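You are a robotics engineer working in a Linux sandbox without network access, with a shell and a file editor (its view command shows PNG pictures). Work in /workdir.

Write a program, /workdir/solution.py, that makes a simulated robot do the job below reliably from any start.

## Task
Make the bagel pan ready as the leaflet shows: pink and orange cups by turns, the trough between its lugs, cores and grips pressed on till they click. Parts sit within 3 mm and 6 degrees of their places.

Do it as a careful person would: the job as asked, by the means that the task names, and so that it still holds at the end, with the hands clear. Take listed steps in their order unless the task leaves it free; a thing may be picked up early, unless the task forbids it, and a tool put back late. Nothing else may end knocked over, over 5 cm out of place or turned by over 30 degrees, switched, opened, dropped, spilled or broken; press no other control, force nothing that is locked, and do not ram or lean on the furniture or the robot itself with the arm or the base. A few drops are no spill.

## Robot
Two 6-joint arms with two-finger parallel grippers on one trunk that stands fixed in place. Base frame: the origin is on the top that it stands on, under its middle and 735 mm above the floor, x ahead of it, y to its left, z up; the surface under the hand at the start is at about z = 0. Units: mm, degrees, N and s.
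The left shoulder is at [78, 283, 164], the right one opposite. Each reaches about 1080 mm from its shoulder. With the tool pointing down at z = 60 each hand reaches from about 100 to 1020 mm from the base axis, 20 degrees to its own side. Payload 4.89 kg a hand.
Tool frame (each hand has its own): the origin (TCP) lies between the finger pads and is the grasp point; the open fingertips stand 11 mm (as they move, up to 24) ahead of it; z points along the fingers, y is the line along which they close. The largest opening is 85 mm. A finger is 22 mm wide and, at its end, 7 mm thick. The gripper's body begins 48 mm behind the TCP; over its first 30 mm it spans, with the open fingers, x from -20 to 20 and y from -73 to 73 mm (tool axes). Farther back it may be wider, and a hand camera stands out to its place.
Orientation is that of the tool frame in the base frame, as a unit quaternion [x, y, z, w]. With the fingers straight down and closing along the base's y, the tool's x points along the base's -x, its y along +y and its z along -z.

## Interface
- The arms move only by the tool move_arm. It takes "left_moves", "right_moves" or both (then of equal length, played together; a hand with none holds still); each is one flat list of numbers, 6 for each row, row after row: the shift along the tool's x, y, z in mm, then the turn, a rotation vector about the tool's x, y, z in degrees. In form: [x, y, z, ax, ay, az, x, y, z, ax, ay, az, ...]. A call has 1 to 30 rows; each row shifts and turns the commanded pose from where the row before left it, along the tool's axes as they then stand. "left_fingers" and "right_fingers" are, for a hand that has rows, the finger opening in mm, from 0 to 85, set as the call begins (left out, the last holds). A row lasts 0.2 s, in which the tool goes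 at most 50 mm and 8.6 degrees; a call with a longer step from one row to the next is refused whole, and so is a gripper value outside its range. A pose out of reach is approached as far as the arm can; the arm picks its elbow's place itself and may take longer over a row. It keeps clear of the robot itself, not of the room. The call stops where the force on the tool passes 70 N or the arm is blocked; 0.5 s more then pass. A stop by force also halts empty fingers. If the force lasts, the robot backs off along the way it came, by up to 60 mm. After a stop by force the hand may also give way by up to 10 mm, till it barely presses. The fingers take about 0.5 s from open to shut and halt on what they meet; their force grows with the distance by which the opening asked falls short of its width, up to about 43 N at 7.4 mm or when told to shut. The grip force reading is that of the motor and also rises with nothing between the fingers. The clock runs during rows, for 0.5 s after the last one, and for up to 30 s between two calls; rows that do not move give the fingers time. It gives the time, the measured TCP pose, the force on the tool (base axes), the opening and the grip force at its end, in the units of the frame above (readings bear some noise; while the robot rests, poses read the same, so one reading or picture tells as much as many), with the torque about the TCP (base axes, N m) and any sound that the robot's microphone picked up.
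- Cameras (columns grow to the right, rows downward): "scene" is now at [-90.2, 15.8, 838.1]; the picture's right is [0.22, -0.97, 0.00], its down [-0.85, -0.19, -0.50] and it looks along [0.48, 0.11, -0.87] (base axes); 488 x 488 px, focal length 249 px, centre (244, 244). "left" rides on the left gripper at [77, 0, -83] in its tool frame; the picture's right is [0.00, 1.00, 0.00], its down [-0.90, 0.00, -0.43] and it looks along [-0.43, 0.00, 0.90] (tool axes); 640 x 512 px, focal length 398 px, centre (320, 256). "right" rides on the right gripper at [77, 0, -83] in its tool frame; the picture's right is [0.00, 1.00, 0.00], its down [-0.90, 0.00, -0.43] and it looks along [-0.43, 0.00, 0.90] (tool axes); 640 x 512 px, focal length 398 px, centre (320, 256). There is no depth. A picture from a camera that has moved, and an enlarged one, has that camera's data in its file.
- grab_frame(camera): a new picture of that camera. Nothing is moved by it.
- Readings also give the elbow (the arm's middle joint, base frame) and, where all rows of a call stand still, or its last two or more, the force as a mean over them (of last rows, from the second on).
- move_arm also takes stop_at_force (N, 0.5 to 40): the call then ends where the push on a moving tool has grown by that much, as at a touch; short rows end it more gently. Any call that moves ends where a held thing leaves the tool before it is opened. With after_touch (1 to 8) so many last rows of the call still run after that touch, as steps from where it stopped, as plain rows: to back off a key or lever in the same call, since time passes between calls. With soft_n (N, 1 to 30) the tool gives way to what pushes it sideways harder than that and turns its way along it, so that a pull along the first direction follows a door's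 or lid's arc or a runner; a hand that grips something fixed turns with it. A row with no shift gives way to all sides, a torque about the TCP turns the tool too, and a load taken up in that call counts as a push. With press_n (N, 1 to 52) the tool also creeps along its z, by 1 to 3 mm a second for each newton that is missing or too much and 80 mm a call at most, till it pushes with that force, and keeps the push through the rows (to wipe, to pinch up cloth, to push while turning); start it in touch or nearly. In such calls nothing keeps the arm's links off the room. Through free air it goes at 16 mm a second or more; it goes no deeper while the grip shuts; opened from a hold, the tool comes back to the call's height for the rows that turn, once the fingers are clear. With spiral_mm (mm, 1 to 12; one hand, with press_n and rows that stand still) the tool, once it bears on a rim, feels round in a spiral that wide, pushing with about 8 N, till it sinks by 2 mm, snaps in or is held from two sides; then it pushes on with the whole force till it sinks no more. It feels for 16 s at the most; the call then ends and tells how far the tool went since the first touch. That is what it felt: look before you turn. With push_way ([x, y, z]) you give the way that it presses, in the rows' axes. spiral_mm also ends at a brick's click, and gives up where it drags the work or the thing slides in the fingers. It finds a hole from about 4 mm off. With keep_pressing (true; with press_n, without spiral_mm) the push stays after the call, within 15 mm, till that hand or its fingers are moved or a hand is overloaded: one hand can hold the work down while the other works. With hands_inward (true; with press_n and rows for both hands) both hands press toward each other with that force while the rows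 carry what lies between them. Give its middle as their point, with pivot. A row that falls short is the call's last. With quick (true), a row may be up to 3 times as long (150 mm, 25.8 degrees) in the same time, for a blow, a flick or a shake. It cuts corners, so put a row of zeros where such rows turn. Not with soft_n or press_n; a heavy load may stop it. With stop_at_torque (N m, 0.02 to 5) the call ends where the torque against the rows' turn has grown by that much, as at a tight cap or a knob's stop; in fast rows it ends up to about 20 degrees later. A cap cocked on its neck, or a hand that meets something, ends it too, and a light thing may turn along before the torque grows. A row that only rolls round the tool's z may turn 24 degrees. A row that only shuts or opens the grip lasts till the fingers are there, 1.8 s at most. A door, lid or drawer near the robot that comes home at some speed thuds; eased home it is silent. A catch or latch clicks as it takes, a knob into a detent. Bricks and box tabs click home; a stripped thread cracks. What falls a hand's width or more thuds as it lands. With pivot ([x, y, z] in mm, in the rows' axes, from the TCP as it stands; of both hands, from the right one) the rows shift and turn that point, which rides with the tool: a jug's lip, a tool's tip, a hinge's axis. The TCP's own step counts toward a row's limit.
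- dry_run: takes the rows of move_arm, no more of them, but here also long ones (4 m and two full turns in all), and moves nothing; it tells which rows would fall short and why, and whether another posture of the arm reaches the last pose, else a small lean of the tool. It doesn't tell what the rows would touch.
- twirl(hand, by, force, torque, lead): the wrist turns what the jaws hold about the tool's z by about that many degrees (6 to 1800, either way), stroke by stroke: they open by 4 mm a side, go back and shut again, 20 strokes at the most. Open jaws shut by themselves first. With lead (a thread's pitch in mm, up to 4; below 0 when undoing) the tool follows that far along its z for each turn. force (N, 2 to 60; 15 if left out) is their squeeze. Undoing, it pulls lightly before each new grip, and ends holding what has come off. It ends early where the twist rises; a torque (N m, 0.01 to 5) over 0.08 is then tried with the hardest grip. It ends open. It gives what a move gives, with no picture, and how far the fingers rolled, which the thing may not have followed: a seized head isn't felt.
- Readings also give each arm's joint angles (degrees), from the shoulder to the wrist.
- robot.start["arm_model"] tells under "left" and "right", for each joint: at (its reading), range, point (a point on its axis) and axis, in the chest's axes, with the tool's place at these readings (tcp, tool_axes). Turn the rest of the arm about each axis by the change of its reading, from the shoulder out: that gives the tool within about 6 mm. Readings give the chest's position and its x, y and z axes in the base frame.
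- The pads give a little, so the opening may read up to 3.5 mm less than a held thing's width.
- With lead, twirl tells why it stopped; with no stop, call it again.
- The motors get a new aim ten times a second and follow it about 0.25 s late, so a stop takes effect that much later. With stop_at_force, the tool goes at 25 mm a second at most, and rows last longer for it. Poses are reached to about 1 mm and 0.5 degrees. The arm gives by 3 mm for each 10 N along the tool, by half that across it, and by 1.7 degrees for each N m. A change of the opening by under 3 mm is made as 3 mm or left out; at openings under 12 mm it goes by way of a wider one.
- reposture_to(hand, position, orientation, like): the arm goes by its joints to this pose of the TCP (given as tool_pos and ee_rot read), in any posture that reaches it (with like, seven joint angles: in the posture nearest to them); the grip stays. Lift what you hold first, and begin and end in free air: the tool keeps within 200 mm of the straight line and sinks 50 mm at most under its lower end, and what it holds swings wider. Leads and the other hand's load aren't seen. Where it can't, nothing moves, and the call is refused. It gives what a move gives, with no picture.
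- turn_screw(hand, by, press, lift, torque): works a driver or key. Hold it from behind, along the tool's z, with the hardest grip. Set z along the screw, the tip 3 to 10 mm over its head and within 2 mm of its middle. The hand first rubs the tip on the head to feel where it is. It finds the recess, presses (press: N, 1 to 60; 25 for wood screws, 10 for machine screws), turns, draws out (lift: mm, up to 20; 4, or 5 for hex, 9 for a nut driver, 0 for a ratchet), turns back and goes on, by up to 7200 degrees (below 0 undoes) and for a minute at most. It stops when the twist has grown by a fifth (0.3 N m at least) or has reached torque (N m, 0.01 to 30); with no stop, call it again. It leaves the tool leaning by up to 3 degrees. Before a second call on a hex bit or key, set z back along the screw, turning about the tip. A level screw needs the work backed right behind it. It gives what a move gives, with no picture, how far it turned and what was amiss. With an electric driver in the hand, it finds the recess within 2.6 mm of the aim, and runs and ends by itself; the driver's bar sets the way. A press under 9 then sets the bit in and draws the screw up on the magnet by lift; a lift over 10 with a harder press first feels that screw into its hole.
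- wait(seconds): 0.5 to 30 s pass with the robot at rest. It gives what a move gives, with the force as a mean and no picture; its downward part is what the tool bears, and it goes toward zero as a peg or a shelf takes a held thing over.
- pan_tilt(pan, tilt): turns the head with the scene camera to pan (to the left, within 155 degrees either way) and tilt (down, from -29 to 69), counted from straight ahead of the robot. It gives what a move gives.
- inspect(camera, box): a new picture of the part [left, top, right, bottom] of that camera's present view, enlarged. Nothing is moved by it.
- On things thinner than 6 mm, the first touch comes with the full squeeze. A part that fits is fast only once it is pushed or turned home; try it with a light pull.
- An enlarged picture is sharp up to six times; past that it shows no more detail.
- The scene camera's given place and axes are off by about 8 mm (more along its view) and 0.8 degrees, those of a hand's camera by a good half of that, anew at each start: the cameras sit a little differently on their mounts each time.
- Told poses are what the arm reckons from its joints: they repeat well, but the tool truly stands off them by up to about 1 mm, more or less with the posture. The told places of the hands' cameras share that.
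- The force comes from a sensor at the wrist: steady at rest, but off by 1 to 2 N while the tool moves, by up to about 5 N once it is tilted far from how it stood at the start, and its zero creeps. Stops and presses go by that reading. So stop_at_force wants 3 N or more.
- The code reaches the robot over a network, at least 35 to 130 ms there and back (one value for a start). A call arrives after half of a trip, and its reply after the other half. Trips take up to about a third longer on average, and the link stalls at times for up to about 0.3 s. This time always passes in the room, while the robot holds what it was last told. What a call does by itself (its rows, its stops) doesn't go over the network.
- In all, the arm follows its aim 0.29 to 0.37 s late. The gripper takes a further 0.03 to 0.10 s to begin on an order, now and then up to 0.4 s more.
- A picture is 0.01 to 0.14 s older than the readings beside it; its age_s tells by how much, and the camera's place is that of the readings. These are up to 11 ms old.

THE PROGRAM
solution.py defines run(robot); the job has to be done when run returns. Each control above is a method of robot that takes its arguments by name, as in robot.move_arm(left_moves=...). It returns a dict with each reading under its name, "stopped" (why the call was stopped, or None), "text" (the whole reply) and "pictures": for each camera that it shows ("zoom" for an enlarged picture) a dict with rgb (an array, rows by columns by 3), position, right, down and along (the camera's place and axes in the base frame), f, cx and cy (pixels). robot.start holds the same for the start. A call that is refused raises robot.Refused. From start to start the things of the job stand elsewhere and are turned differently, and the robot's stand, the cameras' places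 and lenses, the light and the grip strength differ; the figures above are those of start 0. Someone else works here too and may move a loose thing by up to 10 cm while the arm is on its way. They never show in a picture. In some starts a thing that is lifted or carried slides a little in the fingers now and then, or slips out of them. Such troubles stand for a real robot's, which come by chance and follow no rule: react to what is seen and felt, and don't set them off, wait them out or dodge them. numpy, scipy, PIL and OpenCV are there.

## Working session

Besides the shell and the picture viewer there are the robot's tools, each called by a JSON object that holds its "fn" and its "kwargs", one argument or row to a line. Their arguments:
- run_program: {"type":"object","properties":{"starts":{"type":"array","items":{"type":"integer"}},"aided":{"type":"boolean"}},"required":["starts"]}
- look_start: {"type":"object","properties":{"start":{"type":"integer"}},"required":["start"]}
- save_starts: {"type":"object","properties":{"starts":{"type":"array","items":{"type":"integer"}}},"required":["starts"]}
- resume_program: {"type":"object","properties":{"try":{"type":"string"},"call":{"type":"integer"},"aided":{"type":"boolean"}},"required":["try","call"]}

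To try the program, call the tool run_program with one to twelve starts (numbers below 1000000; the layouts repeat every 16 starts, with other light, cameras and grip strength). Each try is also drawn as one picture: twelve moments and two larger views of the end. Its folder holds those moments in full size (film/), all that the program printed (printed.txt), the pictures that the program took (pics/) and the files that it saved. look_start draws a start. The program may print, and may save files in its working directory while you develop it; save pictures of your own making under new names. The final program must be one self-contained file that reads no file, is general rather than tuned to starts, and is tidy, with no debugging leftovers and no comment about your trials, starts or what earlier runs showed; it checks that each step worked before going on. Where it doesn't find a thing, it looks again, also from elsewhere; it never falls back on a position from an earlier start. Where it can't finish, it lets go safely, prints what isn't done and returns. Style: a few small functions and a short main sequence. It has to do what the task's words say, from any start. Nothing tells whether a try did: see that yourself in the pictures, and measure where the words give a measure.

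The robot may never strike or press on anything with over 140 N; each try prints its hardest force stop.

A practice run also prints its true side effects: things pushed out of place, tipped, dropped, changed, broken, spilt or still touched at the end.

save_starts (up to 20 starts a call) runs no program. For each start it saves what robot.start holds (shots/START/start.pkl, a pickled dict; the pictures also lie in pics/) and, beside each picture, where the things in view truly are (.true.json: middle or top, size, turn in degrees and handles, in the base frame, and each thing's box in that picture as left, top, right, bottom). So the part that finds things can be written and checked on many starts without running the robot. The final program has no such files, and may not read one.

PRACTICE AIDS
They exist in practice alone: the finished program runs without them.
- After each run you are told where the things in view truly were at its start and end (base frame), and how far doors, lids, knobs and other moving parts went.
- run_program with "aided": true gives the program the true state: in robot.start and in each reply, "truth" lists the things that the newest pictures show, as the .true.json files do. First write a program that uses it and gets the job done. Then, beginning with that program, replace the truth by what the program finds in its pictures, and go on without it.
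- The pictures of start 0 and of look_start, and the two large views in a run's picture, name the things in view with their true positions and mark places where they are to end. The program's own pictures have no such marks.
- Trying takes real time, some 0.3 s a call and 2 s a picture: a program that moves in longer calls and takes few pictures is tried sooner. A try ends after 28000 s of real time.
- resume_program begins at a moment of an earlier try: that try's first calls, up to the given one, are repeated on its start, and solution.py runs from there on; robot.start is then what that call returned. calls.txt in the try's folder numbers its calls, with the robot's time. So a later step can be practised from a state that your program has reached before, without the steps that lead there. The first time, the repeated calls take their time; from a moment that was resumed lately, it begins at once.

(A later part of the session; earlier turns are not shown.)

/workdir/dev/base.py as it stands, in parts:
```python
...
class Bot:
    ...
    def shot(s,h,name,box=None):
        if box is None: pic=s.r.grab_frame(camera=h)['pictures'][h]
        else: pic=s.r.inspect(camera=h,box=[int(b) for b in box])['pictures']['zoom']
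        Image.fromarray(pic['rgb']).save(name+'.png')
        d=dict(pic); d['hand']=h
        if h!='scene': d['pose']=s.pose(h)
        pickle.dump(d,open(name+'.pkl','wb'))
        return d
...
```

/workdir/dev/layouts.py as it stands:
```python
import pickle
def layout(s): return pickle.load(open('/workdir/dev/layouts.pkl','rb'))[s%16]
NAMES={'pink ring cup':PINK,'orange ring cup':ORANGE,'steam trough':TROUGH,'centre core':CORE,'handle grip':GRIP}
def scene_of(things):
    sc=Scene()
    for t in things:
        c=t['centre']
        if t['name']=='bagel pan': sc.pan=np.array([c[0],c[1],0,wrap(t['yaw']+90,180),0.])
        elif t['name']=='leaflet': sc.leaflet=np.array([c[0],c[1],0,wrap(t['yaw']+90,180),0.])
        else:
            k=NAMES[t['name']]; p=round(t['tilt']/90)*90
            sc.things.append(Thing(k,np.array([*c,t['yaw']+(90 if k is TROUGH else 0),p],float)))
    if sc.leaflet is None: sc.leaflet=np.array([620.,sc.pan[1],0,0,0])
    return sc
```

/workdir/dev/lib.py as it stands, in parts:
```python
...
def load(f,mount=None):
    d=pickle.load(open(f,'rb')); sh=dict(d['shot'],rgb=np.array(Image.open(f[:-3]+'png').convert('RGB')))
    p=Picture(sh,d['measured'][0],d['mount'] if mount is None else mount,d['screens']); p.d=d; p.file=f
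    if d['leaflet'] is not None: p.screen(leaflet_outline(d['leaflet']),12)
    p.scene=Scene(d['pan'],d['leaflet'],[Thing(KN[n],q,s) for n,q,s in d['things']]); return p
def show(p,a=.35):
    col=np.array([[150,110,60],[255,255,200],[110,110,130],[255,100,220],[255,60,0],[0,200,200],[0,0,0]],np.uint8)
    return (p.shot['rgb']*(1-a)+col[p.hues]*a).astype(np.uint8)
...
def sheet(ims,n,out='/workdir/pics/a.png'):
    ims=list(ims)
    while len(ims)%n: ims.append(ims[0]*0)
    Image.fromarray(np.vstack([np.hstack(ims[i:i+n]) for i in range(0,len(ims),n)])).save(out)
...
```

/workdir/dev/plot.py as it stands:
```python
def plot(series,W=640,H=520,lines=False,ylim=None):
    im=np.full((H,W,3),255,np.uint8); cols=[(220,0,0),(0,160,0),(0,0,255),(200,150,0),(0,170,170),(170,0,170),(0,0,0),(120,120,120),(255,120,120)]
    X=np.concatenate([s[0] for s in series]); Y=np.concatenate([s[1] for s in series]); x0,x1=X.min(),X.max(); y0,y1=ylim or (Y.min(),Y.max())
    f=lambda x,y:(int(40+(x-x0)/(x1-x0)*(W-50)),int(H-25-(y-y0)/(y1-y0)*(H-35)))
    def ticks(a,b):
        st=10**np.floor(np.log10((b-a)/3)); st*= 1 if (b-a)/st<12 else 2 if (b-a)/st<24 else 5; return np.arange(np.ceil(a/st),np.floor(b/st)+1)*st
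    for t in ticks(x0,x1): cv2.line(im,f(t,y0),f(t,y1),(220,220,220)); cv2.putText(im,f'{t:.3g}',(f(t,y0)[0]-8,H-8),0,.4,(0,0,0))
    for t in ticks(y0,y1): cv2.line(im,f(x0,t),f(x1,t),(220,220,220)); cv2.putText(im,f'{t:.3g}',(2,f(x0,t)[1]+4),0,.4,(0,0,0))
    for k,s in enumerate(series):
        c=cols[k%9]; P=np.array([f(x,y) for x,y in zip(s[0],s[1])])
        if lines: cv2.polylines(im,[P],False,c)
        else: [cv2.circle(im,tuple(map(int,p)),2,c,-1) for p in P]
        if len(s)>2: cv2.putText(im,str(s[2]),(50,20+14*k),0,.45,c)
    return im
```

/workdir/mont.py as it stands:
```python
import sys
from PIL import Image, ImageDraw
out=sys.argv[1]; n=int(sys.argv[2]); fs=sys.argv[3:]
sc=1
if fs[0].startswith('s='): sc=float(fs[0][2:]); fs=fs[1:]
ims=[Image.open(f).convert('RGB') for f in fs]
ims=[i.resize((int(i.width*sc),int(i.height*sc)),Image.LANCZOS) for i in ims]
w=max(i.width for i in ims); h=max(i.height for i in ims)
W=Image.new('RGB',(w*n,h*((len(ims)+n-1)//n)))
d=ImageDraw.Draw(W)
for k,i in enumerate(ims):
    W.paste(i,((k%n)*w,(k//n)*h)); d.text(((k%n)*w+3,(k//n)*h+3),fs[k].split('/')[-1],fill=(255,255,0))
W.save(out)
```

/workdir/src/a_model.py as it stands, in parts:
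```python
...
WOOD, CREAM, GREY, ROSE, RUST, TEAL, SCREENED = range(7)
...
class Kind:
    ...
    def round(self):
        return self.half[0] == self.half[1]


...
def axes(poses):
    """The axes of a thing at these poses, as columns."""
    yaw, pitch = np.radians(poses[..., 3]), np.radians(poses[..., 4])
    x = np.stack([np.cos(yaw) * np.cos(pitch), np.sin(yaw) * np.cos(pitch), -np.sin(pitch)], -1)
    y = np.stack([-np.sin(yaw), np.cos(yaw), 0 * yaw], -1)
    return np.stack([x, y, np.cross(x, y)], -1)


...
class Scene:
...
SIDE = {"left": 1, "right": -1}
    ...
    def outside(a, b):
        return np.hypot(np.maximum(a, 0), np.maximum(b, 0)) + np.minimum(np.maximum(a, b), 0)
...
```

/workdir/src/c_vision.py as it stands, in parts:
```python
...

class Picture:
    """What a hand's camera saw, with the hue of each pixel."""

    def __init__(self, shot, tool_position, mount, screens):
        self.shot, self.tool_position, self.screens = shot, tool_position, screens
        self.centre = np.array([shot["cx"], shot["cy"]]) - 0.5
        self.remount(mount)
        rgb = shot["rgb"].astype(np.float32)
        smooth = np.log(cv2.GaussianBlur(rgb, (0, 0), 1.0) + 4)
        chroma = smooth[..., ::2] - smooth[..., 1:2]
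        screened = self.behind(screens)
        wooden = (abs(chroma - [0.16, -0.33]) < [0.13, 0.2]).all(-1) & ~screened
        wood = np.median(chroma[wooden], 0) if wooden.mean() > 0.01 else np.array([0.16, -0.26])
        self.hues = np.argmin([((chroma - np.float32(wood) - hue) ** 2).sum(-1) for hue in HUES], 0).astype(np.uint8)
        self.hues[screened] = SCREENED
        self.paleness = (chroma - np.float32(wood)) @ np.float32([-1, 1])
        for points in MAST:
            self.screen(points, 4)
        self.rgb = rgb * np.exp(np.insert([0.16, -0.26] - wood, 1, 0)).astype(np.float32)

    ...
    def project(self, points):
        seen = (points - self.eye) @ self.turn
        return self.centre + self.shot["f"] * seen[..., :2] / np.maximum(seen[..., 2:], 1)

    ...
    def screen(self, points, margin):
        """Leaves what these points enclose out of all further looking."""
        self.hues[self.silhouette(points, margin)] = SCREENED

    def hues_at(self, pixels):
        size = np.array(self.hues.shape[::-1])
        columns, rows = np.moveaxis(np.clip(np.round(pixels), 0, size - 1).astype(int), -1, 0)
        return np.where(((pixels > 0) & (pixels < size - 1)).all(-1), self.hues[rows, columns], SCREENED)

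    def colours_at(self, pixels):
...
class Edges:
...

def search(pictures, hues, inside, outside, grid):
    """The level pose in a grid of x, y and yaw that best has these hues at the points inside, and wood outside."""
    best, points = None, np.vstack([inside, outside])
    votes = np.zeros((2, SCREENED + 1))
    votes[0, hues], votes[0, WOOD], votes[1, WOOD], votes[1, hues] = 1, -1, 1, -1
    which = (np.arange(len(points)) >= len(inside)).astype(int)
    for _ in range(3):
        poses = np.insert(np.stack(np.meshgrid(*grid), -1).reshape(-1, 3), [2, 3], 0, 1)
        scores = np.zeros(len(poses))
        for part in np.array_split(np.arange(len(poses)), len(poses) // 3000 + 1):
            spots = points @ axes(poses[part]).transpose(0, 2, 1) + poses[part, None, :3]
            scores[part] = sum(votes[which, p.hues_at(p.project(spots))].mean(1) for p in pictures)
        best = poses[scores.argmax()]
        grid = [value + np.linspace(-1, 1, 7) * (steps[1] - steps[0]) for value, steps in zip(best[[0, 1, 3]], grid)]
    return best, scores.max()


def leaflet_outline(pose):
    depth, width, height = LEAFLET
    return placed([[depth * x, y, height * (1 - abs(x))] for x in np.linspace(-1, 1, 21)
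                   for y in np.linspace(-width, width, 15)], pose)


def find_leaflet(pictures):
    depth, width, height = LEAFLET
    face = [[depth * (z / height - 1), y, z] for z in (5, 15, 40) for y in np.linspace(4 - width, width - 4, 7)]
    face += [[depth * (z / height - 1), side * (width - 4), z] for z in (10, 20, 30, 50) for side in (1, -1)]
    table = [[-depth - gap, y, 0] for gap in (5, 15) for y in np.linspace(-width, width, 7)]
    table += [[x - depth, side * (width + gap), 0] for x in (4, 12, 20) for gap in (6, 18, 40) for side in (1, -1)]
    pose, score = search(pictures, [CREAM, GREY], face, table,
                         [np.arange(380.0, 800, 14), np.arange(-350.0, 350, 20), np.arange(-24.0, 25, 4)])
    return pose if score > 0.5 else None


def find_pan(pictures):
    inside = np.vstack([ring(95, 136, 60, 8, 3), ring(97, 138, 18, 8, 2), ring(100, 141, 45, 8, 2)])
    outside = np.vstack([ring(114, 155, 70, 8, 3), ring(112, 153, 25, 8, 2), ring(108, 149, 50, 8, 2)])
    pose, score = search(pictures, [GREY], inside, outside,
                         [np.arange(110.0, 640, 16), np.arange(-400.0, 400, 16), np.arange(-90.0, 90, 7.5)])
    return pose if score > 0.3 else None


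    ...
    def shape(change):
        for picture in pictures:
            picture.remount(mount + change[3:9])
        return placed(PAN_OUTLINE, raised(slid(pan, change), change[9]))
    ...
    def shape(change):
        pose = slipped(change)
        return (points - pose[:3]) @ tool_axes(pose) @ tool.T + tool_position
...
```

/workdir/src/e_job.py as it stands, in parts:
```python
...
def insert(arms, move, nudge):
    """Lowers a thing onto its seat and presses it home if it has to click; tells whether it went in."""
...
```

```bash
cd /workdir && cat dev/lib.py dev/summ.sh dev/lg.sh && ls dev runs | head -150 && cat start0/pics/000_scene.json && ls shots | head -40
```

```text
import pickle, glob, sys, time
from PIL import Image
for f in ('src/a_model.py','src/b_plan.py','src/c_vision.py','dev/layouts.py','dev/plot.py'): exec(compile(open('/workdir/'+f).read(),f,'exec'))
np.set_printoptions(suppress=True, precision=2, linewidth=200)
KN={k.name:k for k in KINDS}
def load(f,mount=None):
    d=pickle.load(open(f,'rb')); sh=dict(d['shot'],rgb=np.array(Image.open(f[:-3]+'png').convert('RGB')))
    p=Picture(sh,d['measured'][0],d['mount'] if mount is None else mount,d['screens']); p.d=d; p.file=f
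    if d['leaflet'] is not None: p.screen(leaflet_outline(d['leaflet']),12)
    p.scene=Scene(d['pan'],d['leaflet'],[Thing(KN[n],q,s) for n,q,s in d['things']]); return p
def show(p,a=.35):
    col=np.array([[150,110,60],[255,255,200],[110,110,130],[255,100,220],[255,60,0],[0,200,200],[0,0,0]],np.uint8)
    return (p.shot['rgb']*(1-a)+col[p.hues]*a).astype(np.uint8)
def draw(im,p,P,c=(0,255,0)): cv2.polylines(im,[cv2.convexHull(np.round(16*p.project(P)).astype(np.int32))],True,c,1,cv2.LINE_AA,4)
def sheet(ims,n,out='/workdir/pics/a.png'):
    ims=list(ims)
    while len(ims)%n: ims.append(ims[0]*0)
    Image.fromarray(np.vstack([np.hstack(ims[i:i+n]) for i in range(0,len(ims),n)])).save(out)
def near_truth(p):
    return min(p.d['truth'],key=lambda t:np.linalg.norm(np.array(t['centre'])-p.d['measured'][0]))
#!/bin/bash
# usage: summ.sh RUN
for d in /workdir/runs/$1_start*; do python3 - $d <<'PY'
import sys,re
d=sys.argv[1]; out=''
for l in open(d+'/log.txt'):
    if l.startswith('MOVE'): out+=' | '+l.split()[1][0]+l.split(' [')[0].split()[-1][0].upper()+('' if 'None' not in l else '*')
    elif l.startswith('insert'): out+=' %.0f'%float(re.findall(r'\[(.*?)\]',l)[0].split()[2])
    elif l.startswith('TROUBLE '): out+=' {'+l[8:60].strip()+'}'
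    elif 'heard' in l: out+=' '+re.findall(r'heard: (\w+)',l)[0].replace('snap','!')
    elif l.startswith('real'): out+=' '+l.strip()
    if 'left the tool' in l and l[0].isdigit(): out+=' LOST@'+l.split()[0]
print(d.split('/')[-1],out)
PY
done
#!/bin/bash
# lg.sh RUN_START FROM TO
awk -v a=$2 -v b=$3 '$1 ~ /^[0-9]+$/ {n=$1} n>=a && n<=b' /workdir/runs/$1/log.txt | sed -E "s/ +/ /g; s/\[ /[/g; s/np.float64//g; s/; the commanded pose.*//; s/the force on the tool changed by as much as was asked/touch/; s/\((left|right) hand\)//; s/'(left|right)_fingers'/f/; s/'stop_at_force'/stop/" | cut -c1-${4:-170}
dev:
ba.py
base.py
cal.pkl
cal2.pkl
col.pkl
collect.py
det.pkl
e1.py
e2.py
e3.py
e4.py
e5.py
e6.py
e7.py
e8.py
e9.py
g1.py
g2.py
k1.py
k2.py
kin.py
layouts.pkl
layouts.py
lg.sh
lib.py
m1.py
mktruth.py
noise.py
plot.py
proxy.py
slips.py
summ.sh
t_plan.py
tri.py
v0.py
v1.py
v10.py
v2.py
v3.py
v4.py
v5.py
v6.py
v7.py
v8.py
v9.py
x_cup.py
x_room.py

runs:
002_start0
003_start0
004_start0
005_start1
006_start1
007_start1
008_start0
009_start0
010_start0
011_start2
011_start3
012_start16
012_start17
012_start19
012_start20
012_start21
012_start22
012_start23
012_start24
012_start25
012_start26
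012_start27
012_start28
013_start18
013_start29
013_start30
013_start31
014_start31
015_start0
015_start1
016_start0
016_start1
017_start0
017_start1
017_start6
017_start7
018_start0
018_start1
019_start2
019_start3
019_start4
019_start5
019_start8
019_start9
020_start8
{"position": [-90.2, 15.8, 838.1], "right": [0.2224, -0.975, 0.0], "down": [-0.8466, -0.1931, -0.496], "along": [0.4836, 0.1103, -0.8683], "f": 249.3, "cx": 244.0, "cy": 244.0, "age_s": 0.036}0
1
10
11
12
13
14
15
2
3
4
5
6
7
8
9
```

View /workdir/start0/pics/000_scene.png

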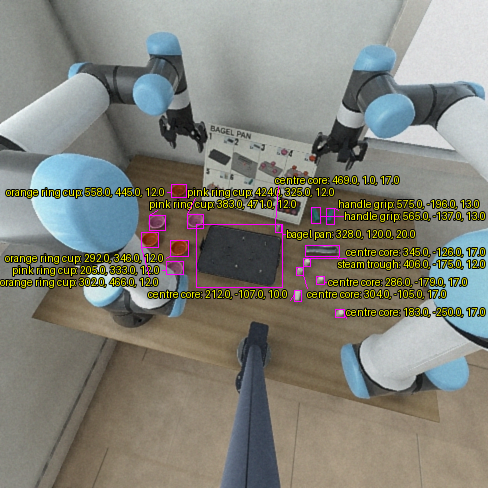

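```bash
cd /workdir && ls runs/012_start16 runs/013_start18 | head -80; ls runs/019_start4 | head -40; cat dev/v7.py | head -40; cat dev/layouts.py | head -60
```

```text
runs/012_start16:
calls.txt
film
film.png
log.txt
p007.pkl
p007.png
p010.pkl
p010.png
p013.pkl
p013.png
p016.pkl
p016.png
p019.pkl
p019.png
p022.pkl
p022.png
p025.pkl
p025.png
p028.pkl
p028.png
p033.pkl
p033.png
p036.pkl
p036.png
p039.pkl
p039.png
p042.pkl
p042.png
p045.pkl
p045.png
p048.pkl
p048.png
p051.pkl
p051.png
p054.pkl
p054.png
pics
printed.txt
solution.py

runs/013_start18:
calls.txt
film
film.png
log.txt
p007.pkl
p007.png
p010.pkl
p010.png
p013.pkl
p013.png
p016.pkl
p016.png
p019.pkl
p019.png
p022.pkl
p022.png
p025.pkl
p025.png
p028.pkl
p028.png
p033.pkl
p033.png
p036.pkl
p036.png
p039.pkl
p039.png
p042.pkl
p042.png
p045.pkl
p045.png
p048.pkl
p048.png
p051.pkl
p051.png
p054.pkl
p054.png
pics
printed.txt
calls.txt
film
film.png
log.txt
p007.pkl
p007.png
p010.pkl
p010.png
p015.pkl
p015.png
p018.pkl
p018.png
p021.pkl
p021.png
p024.pkl
p024.png
p027.pkl
p027.png
p030.pkl
p030.png
p033.pkl
p033.png
p036.pkl
p036.png
p039.pkl
p039.png
p042.pkl
p042.png
pics
printed.txt
solution.py
exec(open('/workdir/dev/v4.py').read().split("if __name__")[0])
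c2=pickle.load(open('dev/cal2.pkl','rb')); A=pickle.load(open('dev/det.pkl','rb'))
for a in A:
    if a['k']=='grip' and a['e'] is not None and (a['truth'][4]==90 or a['e'][4]):
        p=load(a['f'],c2[a['f'][:-9],pickle.load(open(a['f'],'rb'))['hand']][0]); pose=a['pose']
        fac=-axes(pose)[:,2]@(p.eye-pose[:3])/a['dist']
        print(a['f'][-16:],a['truth'][3:],pose[3:].round(),'facing %.2f'%fac,'%.2f %.2f'%(slot_evidence(p,pose),slot_evidence(p,pose+[0,0,0,180,0])),[(int(x),float(y)) for x,y in a['qs']])
import pickle
def layout(s): return pickle.load(open('/workdir/dev/layouts.pkl','rb'))[s%16]
NAMES={'pink ring cup':PINK,'orange ring cup':ORANGE,'steam trough':TROUGH,'centre core':CORE,'handle grip':GRIP}
def scene_of(things):
    sc=Scene()
    for t in things:
        c=t['centre']
        if t['name']=='bagel pan': sc.pan=np.array([c[0],c[1],0,wrap(t['yaw']+90,180),0.])
        elif t['name']=='leaflet': sc.leaflet=np.array([c[0],c[1],0,wrap(t['yaw']+90,180),0.])
        else:
            k=NAMES[t['name']]; p=round(t['tilt']/90)*90
            sc.things.append(Thing(k,np.array([*c,t['yaw']+(90 if k is TROUGH else 0),p],float)))
    if sc.leaflet is None: sc.leaflet=np.array([620.,sc.pan[1],0,0,0])
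    return sc
```

```bash
cd /workdir && python3 mont.py pics/a.png 2 s=0.8 $(ls runs/019_start4/p0*.png | head -4)
```

```text
(no output)
```

View /workdir/pics/a.png

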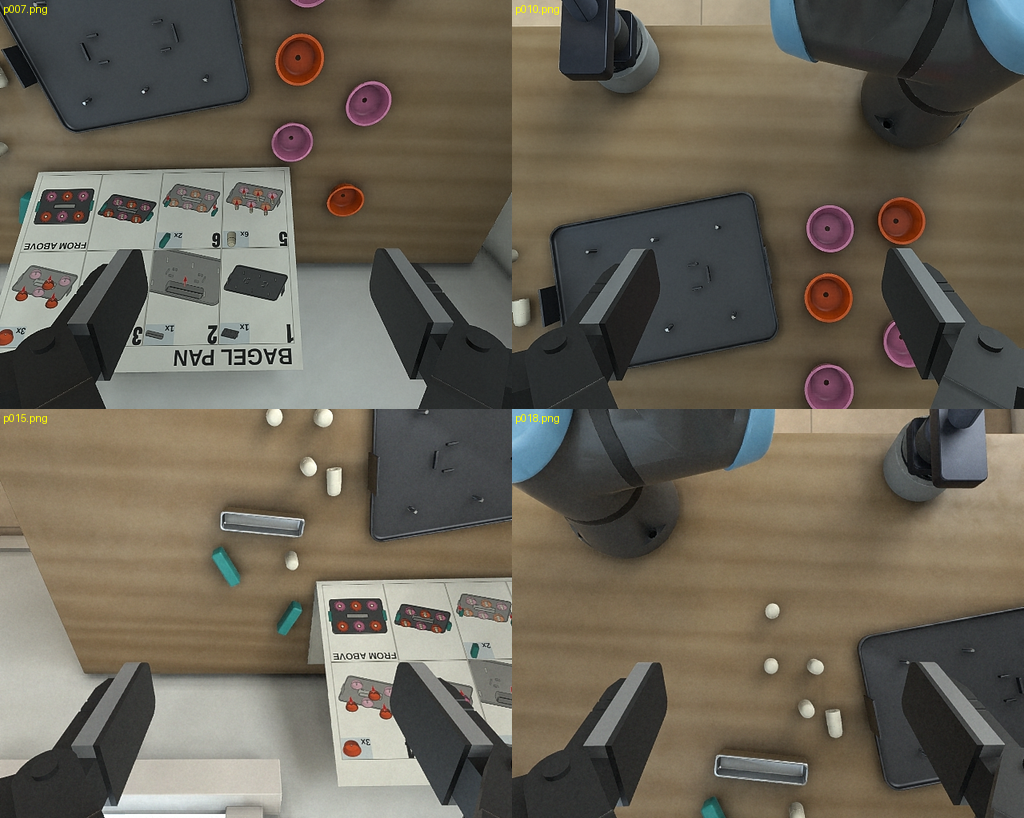

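```bash
cd /workdir && python3 - <<'EOF'
import re
s=open('src/c_vision.py').read()
s=s.replace('''        self.paleness = (chroma - np.float32(wood)) @ np.float32([-1, 1])
''','''        self.paleness = (chroma - np.float32(wood)) @ np.float32([-1, 1])
        self.brightness = smooth[..., 1] - np.median(smooth[wooden if wooden.any() else ~screened, 1])
''')
s=s.replace('''    def hues_at(self, pixels):
        size = np.array(self.hues.shape[::-1])
        columns, rows = np.moveaxis(np.clip(np.round(pixels), 0, size - 1).astype(int), -1, 0)
        return np.where(((pixels > 0) & (pixels < size - 1)).all(-1), self.hues[rows, columns], SCREENED)
''','''    def hues_at(self, pixels):
        return values_at(self.hues, pixels, SCREENED)
''')
s=s.replace('''class Picture:
''','''def values_at(image, pixels, beyond):
    size = np.array(image.shape[::-1])
    columns, rows = np.moveaxis(np.clip(np.round(pixels), 0, size - 1).astype(int), -1, 0)
    return np.where(((pixels > 0) & (pixels < size - 1)).all(-1), image[rows, columns], beyond)


class Picture:
''')
a=s.index('def search('); b=s.index('def leaflet_outline')
s=s[:a]+'''def search(pictures, masks, inside, outside, grid):
    """The level pose in a grid of x, y and yaw that best has the points inside on the masks, and wood outside."""
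    best, points = None, np.vstack([inside, outside])
    weights = np.repeat([1, -1], [len(inside), len(outside)]) / len(points)
    votes = [np.float32(mask) - (picture.hues == WOOD) for picture, mask in zip(pictures, masks)]
    for _ in range(3):
        poses = np.insert(np.stack(np.meshgrid(*grid), -1).reshape(-1, 3), [2, 3], 0, 1)
        scores = np.zeros(len(poses))
        for part in np.array_split(np.arange(len(poses)), len(poses) // 3000 + 1):
            spots = points @ axes(poses[part]).transpose(0, 2, 1) + poses[part, None, :3]
            scores[part] = sum(values_at(vote, p.project(spots), 0) @ weights for p, vote in zip(pictures, votes))
        best = poses[scores.argmax()]
        grid = [value + np.linspace(-1, 1, 7) * (steps[1] - steps[0]) for value, steps in zip(best[[0, 1, 3]], grid)]
    return best, scores.max()


'''+s[b:]
s=s.replace('''    pose, score = search(pictures, [CREAM, GREY], face, table,
''','''    paper = [np.isin(picture.hues, [CREAM, GREY]) & (picture.brightness > 0.15) for picture in pictures]
    pose, score = search(pictures, paper, face, table,
''')
s=s.replace('''search(pictures, [GREY], inside, outside,''','''search(pictures, [picture.hues == GREY for picture in pictures], inside, outside,''')
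open('src/c_vision.py','w').write(s)
EOF
cat > dev/v11.py <<'EOF'
exec(open('/workdir/dev/lib.py').read())
import os
_s=search
def search(*a):
    r=_s(*a); global SC; SC=r[1]; return r
for d in sorted(glob.glob('runs/01[2-9]_*')):
    fs=sorted(glob.glob(d+'/p[0-9]*.pkl'))[:12]
    ps=[]
    for f in fs:
        dd=pickle.load(open(f,'rb'))
        h=dd['hand']; q=dd['poses'][h]
        if any(np.linalg.norm(q[:3]-np.array(v[:3])*[1,SIDE[h],1])<5 for v in ([340,230,400],[270,210,340])):
            dd['leaflet']=None
            sh=dict(dd['shot'],rgb=np.array(Image.open(f[:-3]+'png').convert('RGB')))
            ps.append(Picture(sh,dd['measured'][0],dd['mount'],dd['screens']))
    if not ps: print(d,'none'); continue
    sc=scene_of(layout(int(d.split('start')[1])))
    l=find_leaflet(ps); s1=SC
    if l is not None:
        for p in ps: p.screen(leaflet_outline(l),15)
    pan=find_pan(ps)
    print(d,len(ps),sc.leaflet[[0,1,3]],None if l is None else (l-sc.leaflet)[[0,1,3]],round(s1,2),'pan',sc.pan[[0,1,3]],None if pan is None else (pan-sc.pan)[[0,1,3]],round(SC,2))
EOF
python3 dev/v11.py
```

```text
runs/012_start16 4 [622. 121.  -5.] [-0.89  0.11  0.11] 1.28 pan [328. 120.   1.] [-20.67   9.78   9.83] 1.11
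runs/012_start17 4 [624. -39.  -5.] [ 6.44 -2.11 -2.56] 1.2 pan [327. -31.   5.] [-0.11 -2.78 -0.83] 1.86
runs/012_start19 4 [469.  42.   0.] [-0.33  1.33  0.  ] 1.8 pan [238.   3.   2.] [-3.56  2.33 -0.33] 1.79
runs/012_start20 4 [610.  79.   1.] [ 0.22 -0.11 -1.  ] 1.28 pan [322.  64.  10.] [3.11 1.78 1.67] 1.75
runs/012_start21 4 [592. -27.   1.] [ 1.11 -0.78 -1.  ] 1.51 pan [277. -45.   4.] [ 1.89  2.33 -0.67] 1.82
runs/012_start22 4 [635. 144.   0.] [ 0.11 -5.11  1.33] 1.39 pan [364. 105.  10.] [-1.56 -5.44  0.  ] 1.84
runs/012_start23 4 [618.  92.   0.] [-3.11  2.44  0.  ] 1.41 pan [394.  45.   3.] [-4.89 -0.56 -0.5 ] 2.11
runs/012_start24 4 [644.   6.   1.] [ 2.    1.78 -0.11] 1.31 pan [341.  11.   0.] [0.11 3.22 0.  ] 1.96
runs/012_start25 4 [595. 177.   1.] [-1.89  1.89 -0.11] 1.39 pan [274. 105.   9.] [ 1.33  1.67 -0.67] 1.43
runs/012_start26 4 [632. 100.   0.] [ 0.   -7.78 -1.33] 1.46 pan [326.  51. -28.] [ 0.89 -8.33 -0.33] 2.04
runs/012_start27 4 [542.  -5.   1.] [ 1.33 -0.56 -0.56] 1.93 pan [200. -46.   0.] [ 2.44 -2.    1.67] 1.5
runs/012_start28 4 [516. 116.   1.] [ 0.89  2.89 -0.11] 2.15 pan [215.  83.   2.] [-0.11  2.33 -1.17] 1.5
runs/013_start18 4 [588.   0.   0.] [ 0.44 -1.11 -0.44] 1.44 pan [235.  30. -78.] [-0.56 -1.56 -0.33] 1.66
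runs/013_start29 4 [634. 108.  -4.] [ 4.22 -4.67 -0.44] 1.44 pan [322. 104. -36.] [ 3.11 -4.44  1.  ] 1.93
runs/013_start30 4 [623. -21.  -1.] [-3.44  6.56  0.11] 1.2 pan [330. -56. -34.] [ 0.44  2.67 -1.  ] 1.95
runs/013_start31 4 [621. -11.  -4.] [-4.56 -3.44 -0.44] 1.16 pan [380. -27.  -2.] [-5.11 -1.44 -1.33] 2.16
runs/014_start31 none
runs/015_start0 4 [622. 121.  -5.] [5.33 2.33 0.56] 1.31 pan [328. 120.   1.] [ 2.44  0.89 -0.17] 1.62
runs/015_start1 4 [624. -39.  -5.] [0.22 4.56 0.11] 1.34 pan [327. -31.   5.] [-3.67  2.56 -0.83] 1.98
runs/016_start0 4 [622. 121.  -5.] [6.89 4.56 0.11] 1.36 pan [328. 120.   1.] [ 4.22  0.89 -0.17] 1.62
runs/016_start1 4 [624. -39.  -5.] [-1.33  2.33 -0.33] 1.34 pan [327. -31.   5.] [-3.67  2.56 -0.83] 1.96
runs/017_start0 4 [622. 121.  -5.] [5.33 2.33 0.56] 1.31 pan [328. 120.   1.] [4.22 0.89 0.67] 1.64
runs/017_start1 4 [624. -39.  -5.] [0.22 2.33 0.11] 1.34 pan [327. -31.   5.] [-1.89  2.56 -0.83] 1.96
runs/017_start6 4 [635. 144.   0.] [1.67 3.78 0.89] 1.43 pan [364. 105.  10.] [-1.56  1.67  0.  ] 1.8
runs/017_start7 4 [618.  92.   0.] [3.11 2.44 0.89] 1.46 pan [394.  45.   3.] [0.44 1.22 0.33] 2.0
runs/018_start0 4 [622. 121.  -5.] [6.89 4.56 0.11] 1.31 pan [328. 120.   1.] [ 2.44  0.89 -0.17] 1.64
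runs/018_start1 4 [624. -39.  -5.] [-1.33  0.11 -0.78] 1.36 pan [327. -31.   5.] [-1.89  0.78 -0.83] 1.95
runs/019_start2 4 [588.   0.   0.] [-1.11  1.11  0.  ] 1.34 pan [235.  30. -78.] [-2.33  2.   -0.33] 1.66
runs/019_start3 4 [469.  42.   0.] [-3.44 -5.33 -1.78] 2.11 pan [238.   3.   2.] [-7.11 -3.   -0.33] 1.77
runs/019_start4 4 [610.  79.   1.] [-2.89 -0.11 -0.11] 1.48 pan [322.  64.  10.] [-4.    3.56  0.83] 1.82
runs/019_start5 4 [592. -27.   1.] [ 2.67 -5.22 -0.56] 1.41 pan [277. -45.   4.] [ 1.89 -3.    0.17] 1.82
runs/019_start8 4 [644.   6.   1.] [-1.11 -0.44 -0.11] 1.21 pan [341.  11.   0.] [-5.22 -3.89 -1.67] 1.66
runs/019_start9 4 [595. 177.   1.] [-1.89 -0.33 -0.11] 1.34 pan [274. 105.   9.] [ 1.33 -3.67  1.  ] 1.39
```

```bash
cd /workdir && cat > dev/v12.py <<'EOF'
exec(open('/workdir/dev/lib.py').read())
ims=[]
for f in sys.argv[1:]:
    p=load(f); ims+= [p.shot['rgb'], show(p,.7)]
ims=[cv2.resize(i,None,fx=.6,fy=.6,interpolation=cv2.INTER_AREA) for i in ims]
sheet(ims,4)
EOF
python3 - <<'EOF'
import pickle,glob
for f in sorted(glob.glob('/workdir/runs/012_start16/p0*.pkl')):
    d=pickle.load(open(f,'rb')); print(f[-8:],d['hand'],d['poses'][d['hand']].round())
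EOF
python3 dev/v12.py runs/012_start16/p007.pkl runs/012_start16/p010.pkl runs/012_start16/p013.pkl runs/012_start16/p033.pkl runs/012_start16/p036.pkl runs/012_start16/p039.pkl
```

```text
p007.pkl left [340. 230. 400.  -0. -10.]
p010.pkl left [270. 210. 340.  -0.  30.]
p013.pkl left [506. 400. 230.   0.  25.]
p016.pkl left [ 59. 157. 229. -75.  25.]
p019.pkl left [395. 120. 184.   0.  25.]
p022.pkl left [332.  97. 196. -80.  10.]
p025.pkl left [332. 143. 196.  80.  10.]
p028.pkl left [291. 120. 194.  -0. -10.]
p033.pkl right [ 340. -230.  400.   -0.  -10.]
p036.pkl right [ 270. -210.  340.   -0.   30.]
p039.pkl right [ 506. -400.  229.    0.   25.]
p042.pkl right [  60. -157.  229.   75.   25.]
p045.pkl right [395. 120. 184.   0.  25.]
p048.pkl right [332.  97. 196. -80.  10.]
p051.pkl right [332. 143. 196.  80.  10.]
p054.pkl right [291. 120. 194.  -0. -10.]
```

View /workdir/pics/a.png

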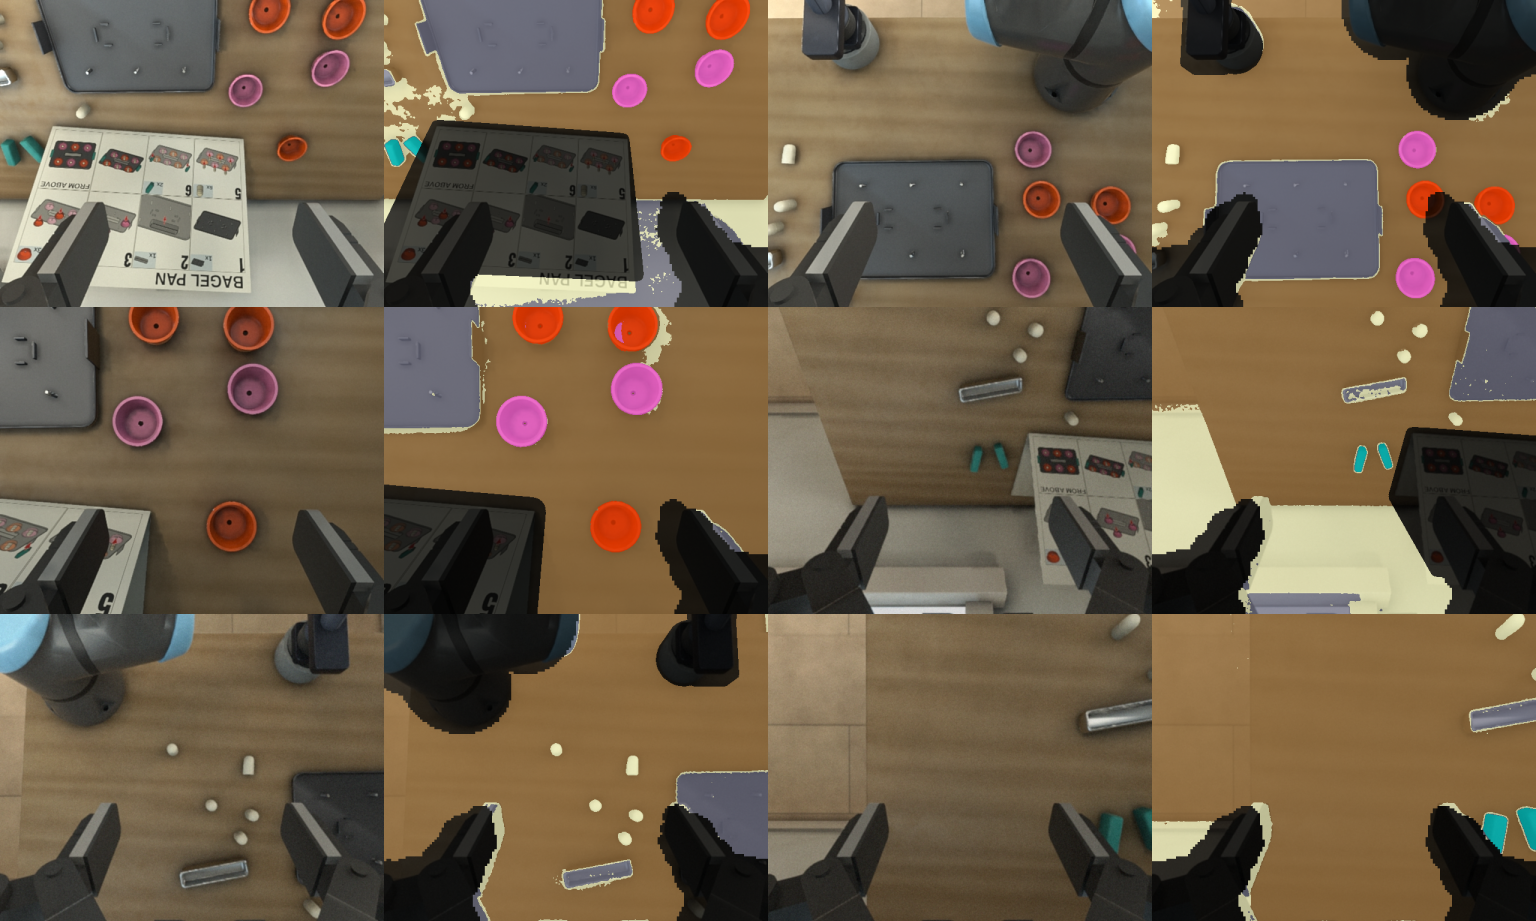

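```bash
cd /workdir && dev/summ.sh 019 && grep -n "left the tool" runs/019_start9/log.txt | cut -c1-60; cat dev/x_cup.py | head -70
```

```text
019_start2  | tR -0 | pL -0 | pL -0 | pL 0 | oL -0 | oL 0 | oL 0 | cR 1 ! | cR 3 ! | cR 1 ! | cR 1 ! | cR 1 ! | cR* | cR 1 ! | gR 1 ! | gR* | gL* | gR* | gL 1 ! real 963 cpu 41
019_start3  | tR 0 | pL 0 | pL 0 | pL -0 | oL 16 -2 | oL -0 | oL 23 23 22 21 21 20 20 19 18 18 8 -4 | cR 2 ! | cR 2 ! | cR* | cR 2 ! | cR* | cR 1 ! | cR* | cR* | cR 1 ! | cR* | cR* | cR 2 ! | gR 1 ! | gL 1 ! real 1225 cpu 49
019_start4 
019_start5  | tR 2 | pL {the pink cup is not where it was} | pL 0 | pL 0 {the arm fell short} {stopped in row 10 (right hand): the arm was blocked} {stopped in row 3 (right hand): the arm was blocked (} | oL 16 -0 | oL -0 | oL -0 | cR 2 ! | cR 1 ! | cR 1 ! | cR 1 ! | cR {the fingers did not get hold of the core} | cR 2 ! | cR* | cR 1 ! | gR 1 ! | gR 6 ! real 830 cpu 34
019_start8  | tR 7 6 -0 | pL LOST@96 {a part could not be carried to its place} | pL 0 | pL -0 | pL -0 | oL -0 | oL -0 | oL -0 | cR 1 ! | cR 1 ! | cR 2 ! | cR 1 ! | cR 1 ! | cL* | cR 1 ! | gR 1 ! | gR* {stopped in row 16 (right hand): the arm was blocked} {stopped in row 3 (right hand): the arm was blocked (} {stopped in row 2 (right hand): the arm was blocked (} {stopped in row 2 (right hand): the arm was blocked (} real 963 cpu 45
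019_start9  | tR 7 -0 | pL 14 13 -4 | pL 16 -4 | pL 6 | oL LOST@140 {a part could not be carried to its place} | oL LOST@153 {a part could not be carried to its place} | oL 14 12 {a part could not be carried to its place} | oL 0 | oL -0 | oL LOST@223 {a part could not be carried to its place} | cR 2 ! | cR 2 ! | cR 2 ! | cR 2 ! | cR* | cR -4 -4 -4 -4 -4 -4 -4 -4 {the core does not go onto its seat} | cR -4 -4 -4 -4 -4 -4 -4 -4 {the core does not go onto its seat} | cR -4 -4 -4 -4 -4 -4 -4 -4 {the core does not go onto its seat} | cR -4 -4 -4 -4 -4 -4 -4 -4 {the core does not go onto its seat} | gR 1 ! | gR* {stopped in row 15 (right hand): the arm was blocked;} {stopped in row 2 (right hand): the arm was blocked (} {stopped in row 2 (right hand): the arm was blocked;} {stopped in row 2 (right hand): the arm was blocked;} real 2022 cpu 53
142:140 t206.7 left n4 {} [448.2, 455.0, 84.6] F [0.0, 0.2, 
158:153 t222.7 left n4 {} [447.1, 454.6, 85.1] F [-0.7, 0.7,
242:223 t322.0 left n4 {} [232.5, 460.9, 83.5] F [-1.0, 0.7,

def run(robot):
    scene = Scene()
    arms = Arms(robot, scene)
    start_up(arms)
    look_for(arms, [PINK, ORANGE])
    for kind, squeeze in ((PINK, 55), (PINK, 52), (ORANGE, 48)):
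        kind.squeeze = squeeze
        log('=== squeeze', squeeze)
        try:
            move = set_out(arms, kind)
            grasp = pick(arms, aim(arms, move.grasp)); hand = grasp.hand
            for nudge in [(0, 0), (1.2, 0), (-1.2, 0), (0, 1.2), (0, -1.2), (2.4, 0), (-2.4, 0), (0, 2.4), (0, -2.4), (0, 0)]:
                move = hover(arms, grasp, move)
                release = move.release + np.append(axes(move.release * [1, 1, 1, 1, 0]) @ [*nudge, 0], [0, 0])
                arms.follow(hand, [raised(release, 26)], step=10.0)
                out = []
                for force in (3, 5, 7):
                    arms.lower(hand, raised(release, -4), force, 1.5)
                    out.append((arms.pose(hand) - move.release)[:3])
                    if out[-1][2] < 5: break
                log('TRY', nudge, *out)
                arms.follow(hand, [raised(arms.pose(hand), move.hover[2] - arms.pose(hand)[2])], step=10.0)
            insert(arms, move, (0, 0))
            let_go(arms, hand, 70, 84)
            scene.things.append(Thing(kind, move.target, move.seat))
            observe(arms, hand)
        except Trouble as e:
            log('TROUBLE', e); let_go(arms, 'left', 72, 90)
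```

```bash
cd /workdir && dev/lg.sh 019_start9 60 165 150 | grep -v "^HOVER\|^REF\|look" | cut -c1-140
```

```text
60 t86.4 right n12 {stop: 4} [273.0, 104.5, 45.5] F [0.0, -0.7, 1.6] w 27.9 39.8 stopped in row 6 : touch
insert trough (0, 0) [-0.79 -0.66 6.8 0.16 0.16]
61 t87.9 right n4 {} [273.4, 104.6, 88.8] F [-0.2, -0.5, -0.7] w 27.9 39.5
63 t89.2 right n2 {} [274.2, 105.0, 88.4] F [0.1, -0.6, -0.2] w 27.9 40.1
65 t91.4 right n5 {} [274.8, 105.1, 51.0] F [0.2, -0.4, -0.4] w 27.9 40.0
66 t94.1 right n12 {stop: 4} [274.1, 105.0, 38.6] F [0.5, -1.1, 1.1] w 27.9 39.9 stopped in row 10 : touch
insert trough (0, 0) [0.36 -0.15 -0.1 0.23 0. ]
67 t95.7 right n3 {f: 35.0} [274.1, 105.0, 38.6] F [0.0, -1.0, 0.7] w 34.8 0.0
68 t97.2 right n4 {} [274.1, 105.0, 88.8] F [-0.2, -0.3, -0.2] w 34.8 0.2
69 t99.0 right n3 {f: 85.0} [274.1, 105.0, 88.7] F [-0.5, -0.4, -0.2] w 85.2 0.0
seated trough [1.27 -0.82 0. 0.12 0. ] 0.21
72 t103.6 right n15 {f: 85.0} [368.3, -369.6, 301.5] F [-0.4, -0.8, 0.0] w 85.2 0.0
74 t105.9 left n7 {f: 74.0} [407.7, 330.9, 84.2] F [0.6, 0.3, 0.1] w 74.4 0.0
MOVE pink cup left [408.32 329.99 12. 6.2 0. ] [408.32 329.99 30.11 -0. 0. ] -> [333.07 114.12 16. 0. 0. ] [333.07 114.12 34.11 -6.2 0. ] (6
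76 t107.5 left n2 {} [407.1, 328.8, 84.2] F [0.5, 0.8, 0.0] w 74.4 0.1
77 t110.7 left n12 {stop: 7} [406.8, 328.1, 30.0] F [0.2, 0.0, 0.2] w 74.4 0.0
78 t112.8 left n3 {f: 47.0} [407.0, 327.9, 30.7] F [0.4, 0.9, 2.1] w 48.4 10.1
80 t114.8 left n4 {} [406.6, 328.0, 84.1] F [-0.1, 0.3, -0.5] w 47.6 9.6
82 t117.3 left n7 {} [333.2, 114.7, 84.1] F [0.3, 1.0, -0.4] w 47.6 9.7
84 t119.2 left n4 {} [333.5, 114.8, 59.5] F [0.2, 0.7, 0.2] w 47.6 10.0
85 t122.0 left n21 {stop: 7} [334.2, 114.5, 48.6] F [0.9, 0.9, -0.9] w 47.6 9.6 stopped in row 11 : touch
insert pink cup (0, 0) [0.99 -0.12 13.9 -0.11 -0.11]
86 t123.6 left n13 {stop: 7} [333.2, 114.3, 47.3] F [0.1, 0.3, -3.2] w 47.6 9.3 stopped in row 5 : touch
insert pink cup (0, 0) [-0.01 -0.32 12.6 -0.11 -0.11]
87 t125.6 left n3 {} [332.9, 114.8, 86.6] F [0.5, 0.4, -0.7] w 61.2 39.6
89 t126.9 left n2 {} [332.9, 114.6, 85.5] F [0.7, 0.5, -0.4] w 61.2 40.2
91 t128.8 left n4 {} [333.4, 115.3, 60.3] F [0.1, 0.2, 0.0] w 61.2 39.8
92 t133.8 left n21 {stop: 7} [333.8, 114.8, 32.1] F [-0.3, 1.0, 5.6] w 61.2 39.8
insert pink cup (0, 0) [0.16 -0.01 -3.58 -0.03 0.07]
93 t135.8 left n3 {f: 70.0} [333.7, 114.8, 32.2] F [0.1, 0.3, 0.0] w 70.9 0.0
94 t137.3 left n4 {} [333.2, 115.5, 84.1] F [0.4, -0.2, -0.6] w 70.9 0.1
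95 t138.8 left n3 {f: 85.0} [333.2, 115.4, 84.0] F [0.4, 0.0, -0.3] w 85.2 0.1
seated pink cup [1.11 0.18 0. 0.4 0. ] 0.97
98 t142.5 left n10 {f: 74.0} [345.9, 445.2, 83.9] F [-0.9, 0.5, -0.5] w 74.4 0.0
MOVE pink cup left [344.36 444.86 12. 1.58 0. ] [345.94 444.86 29.98 -0. 10. ] -> [228.66 9.28 16. 30. 0. ] [230.05 10.03 33.98 28.42 10. ] 
100 t144.1 left n2 {} [346.0, 445.1, 83.9] F [-1.1, 0.6, -0.3] w 74.4 0.1
101 t147.2 left n12 {stop: 7} [345.9, 444.6, 30.1] F [-0.5, 0.8, 0.7] w 74.4 0.1
102 t149.6 left n3 {f: 47.0} [346.6, 444.1, 31.0] F [-0.5, 0.2, 1.7] w 48.0 9.8
104 t151.5 left n4 {} [346.3, 444.1, 85.2] F [-0.8, 0.5, -0.2] w 48.8 8.3
106 t155.1 left n13 {} [230.5, 10.6, 83.9] F [0.2, 0.6, -0.6] w 48.8 8.6
108 t157.1 left n4 {} [230.2, 10.4, 59.9] F [0.1, 0.5, 0.4] w 48.8 7.7
109 t159.6 left n21 {stop: 7} [230.5, 10.2, 50.7] F [0.2, 0.6, -0.8] w 48.8 7.8 stopped in row 9 : touch
insert pink cup (0, 0) [0.5 0.08 15.7 0.04 0.11]
110 t163.3 left n15 {stop: 7} [229.8, 9.7, 32.1] F [-0.7, 1.1, 2.6] w 61.2 39.5
insert pink cup (0, 0) [-0.06 -0.13 -3.67 0.02 -0.03]
111 t164.9 left n3 {f: 70.0} [229.8, 10.0, 31.4] F [0.0, 0.9, 0.0] w 70.9 0.1
112 t166.4 left n4 {} [229.3, 9.8, 85.2] F [-0.1, 0.9, -0.3] w 70.9 0.1
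113 t168.0 left n3 {f: 85.0} [229.4, 9.8, 85.1] F [-0.4, 0.7, -0.1] w 85.2 0.1
seated pink cup [0.12 -0.24 0. 0.32 0. ] 0.99
116 t171.6 left n10 {f: 74.0} [219.0, 321.5, 83.1] F [-1.4, 0.8, -0.2] w 74.4 0.2
MOVE pink cup left [215.92 323.7 12. 1.77 0. ] [219.87 321.42 28.89 -30. 30. ] -> [200.21 182.69 16. 15. 0. ] [204.57 181.38 32.89 -16.77 30
118 t173.2 left n2 {} [219.4, 320.3, 83.1] F [-1.2, 1.0, -0.5] w 74.4 0.0
119 t176.4 left n12 {stop: 7} [220.0, 320.7, 27.9] F [-1.4, 1.0, -0.3] w 74.4 0.1
120 t178.6 left n3 {f: 47.0} [220.8, 320.2, 29.9] F [-0.3, 1.2, 5.8] w 49.7 10.0
121 t179.9 left n3 {f: 47.0} [220.8, 320.1, 29.9] F [-0.2, 1.2, 5.5] w 49.7 10.1
123 t181.9 left n4 {} [220.1, 320.1, 83.7] F [-1.6, 1.2, -0.2] w 49.1 8.7
125 t183.7 left n5 {} [205.2, 180.4, 83.8] F [-1.5, 1.0, -0.5] w 49.1 9.0
127 t185.7 left n4 {} [206.3, 181.3, 58.4] F [-1.6, 0.8, -0.1] w 49.1 9.3
128 t189.4 left n21 {stop: 7} [206.5, 181.6, 40.3] F [-1.1, 1.2, -0.8] w 49.1 8.4 stopped in row 15 : touch
insert pink cup (0, 0) [0.5 0.08 6.4 0.31 -0. ]
129 t190.9 left n3 {f: 70.0} [206.5, 181.6, 40.5] F [-1.6, 1.1, 0.3] w 69.9 0.1
130 t192.5 left n4 {} [206.0, 181.6, 84.3] F [-1.3, 1.0, -0.3] w 69.9 0.0
131 t194.0 left n3 {f: 85.0} [206.0, 181.6, 84.3] F [-1.4, 0.8, -0.6] w 85.2 0.0
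seated pink cup [0.42 -0.14 0. -0.23 0. ] 1.0
134 t197.9 left n11 {f: 74.0} [449.0, 455.6, 84.4] F [-0.2, 0.1, -0.3] w 74.0 0.1
MOVE orange cup left [448.79 456. 12. -3.14 0. ] [448.79 456. 30.11 0. 0. ] -> [346.81 28.59 16. -15. 0. ] [346.81 28.59 34.11 -11.86 0. ] (
136 t199.5 left n2 {} [448.1, 455.0, 84.2] F [-0.4, 0.4, -0.2] w 74.0 0.1
137 t202.6 left n12 {stop: 7} [448.6, 455.0, 30.4] F [-0.2, 0.5, -0.1] w 74.0 0.2
138 t204.8 left n3 {f: 47.0} [448.6, 454.9, 30.9] F [-0.3, 0.8, 1.1] w 48.4 9.8
140 t206.7 left n4 {} [448.2, 455.0, 84.6] F [0.0, 0.2, -0.7] w 47.2 0.1 stopped in row 4 : the held thing left the tool
TROUBLE0 a part could not be carried to its place
141 t207.8 left n2 {} [448.2, 455.0, 84.6] F [-0.2, 0.4, -0.6] w 47.2 0.1
142 t209.5 left n3 {f: 70.0} [448.2, 455.0, 84.5] F [0.0, 0.5, -0.6] w 70.5 0.0
143 t210.6 left n2 {} [448.2, 455.0, 84.5] F [0.1, 0.6, -0.6] w 70.5 0.0
144 t212.2 left n3 {f: 85.0} [448.0, 454.9, 85.6] F [-0.5, 0.7, -0.5] w 85.2 0.0
TROUBLE a part could not be carried to its place
147 t214.2 left n2 {f: 74.0} [448.1, 454.9, 84.3] F [0.2, 0.5, -0.3] w 74.4 0.0
MOVE orange cup left [447.68 454.65 12. 0.5 0. ] [447.68 454.65 30.11 -0. 0. ] -> [346.81 28.59 16. -15. 0. ] [346.81 28.59 34.11 -15.5 0. ]
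149 t215.7 left n2 {} [447.1, 454.4, 84.3] F [0.1, 0.6, 0.2] w 74.4 0.0
150 t218.9 left n12 {stop: 7} [447.8, 454.9, 30.3] F [-0.2, 0.1, 0.5] w 74.4 0.0
151 t221.0 left n3 {f: 47.0} [448.0, 454.9, 30.8] F [-0.3, 0.0, 2.6] w 47.6 16.9
153 t222.7 left n4 {} [447.1, 454.6, 85.1] F [-0.7, 0.7, 0.1] w 49.7 0.0 stopped in row 4 : the held thing left the tool
TROUBLE0 a part could not be carried to its place
154 t223.8 left n2 {} [447.1, 454.5, 85.1] F [-0.7, 0.9, -0.4] w 46.4 0.0
155 t225.5 left n3 {f: 70.0} [447.1, 454.5, 85.1] F [-0.7, 1.1, -0.4] w 70.5 0.0
156 t226.6 left n2 {} [447.1, 454.5, 85.1] F [-0.8, 1.0, -0.5] w 70.5 0.0
157 t228.2 left n3 {f: 85.0} [447.0, 454.5, 85.1] F [-0.5, 1.1, -0.2] w 85.2 0.1
TROUBLE a part could not be carried to its place
160 t230.2 left n2 {f: 74.0} [448.1, 454.7, 84.1] F [-0.5, 0.9, -0.6] w 74.4 0.1
MOVE orange cup left [448.14 454.93 12. 0.6 0. ] [448.14 454.93 30.11 0. 0. ] -> [346.81 28.59 16. -15. 0. ] [346.81 28.59 34.11 -15.6 0. ] 
162 t231.8 left n2 {} [448.0, 454.7, 84.1] F [-0.2, 0.8, -0.3] w 74.4 0.1
163 t234.9 left n12 {stop: 7} [448.2, 454.8, 30.1] F [-0.1, 1.0, -0.2] w 74.4 0.0
164 t237.0 left n3 {f: 47.0} [448.2, 455.0, 31.2] F [-1.6, 0.5, 3.5] w 47.6 11.5
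```

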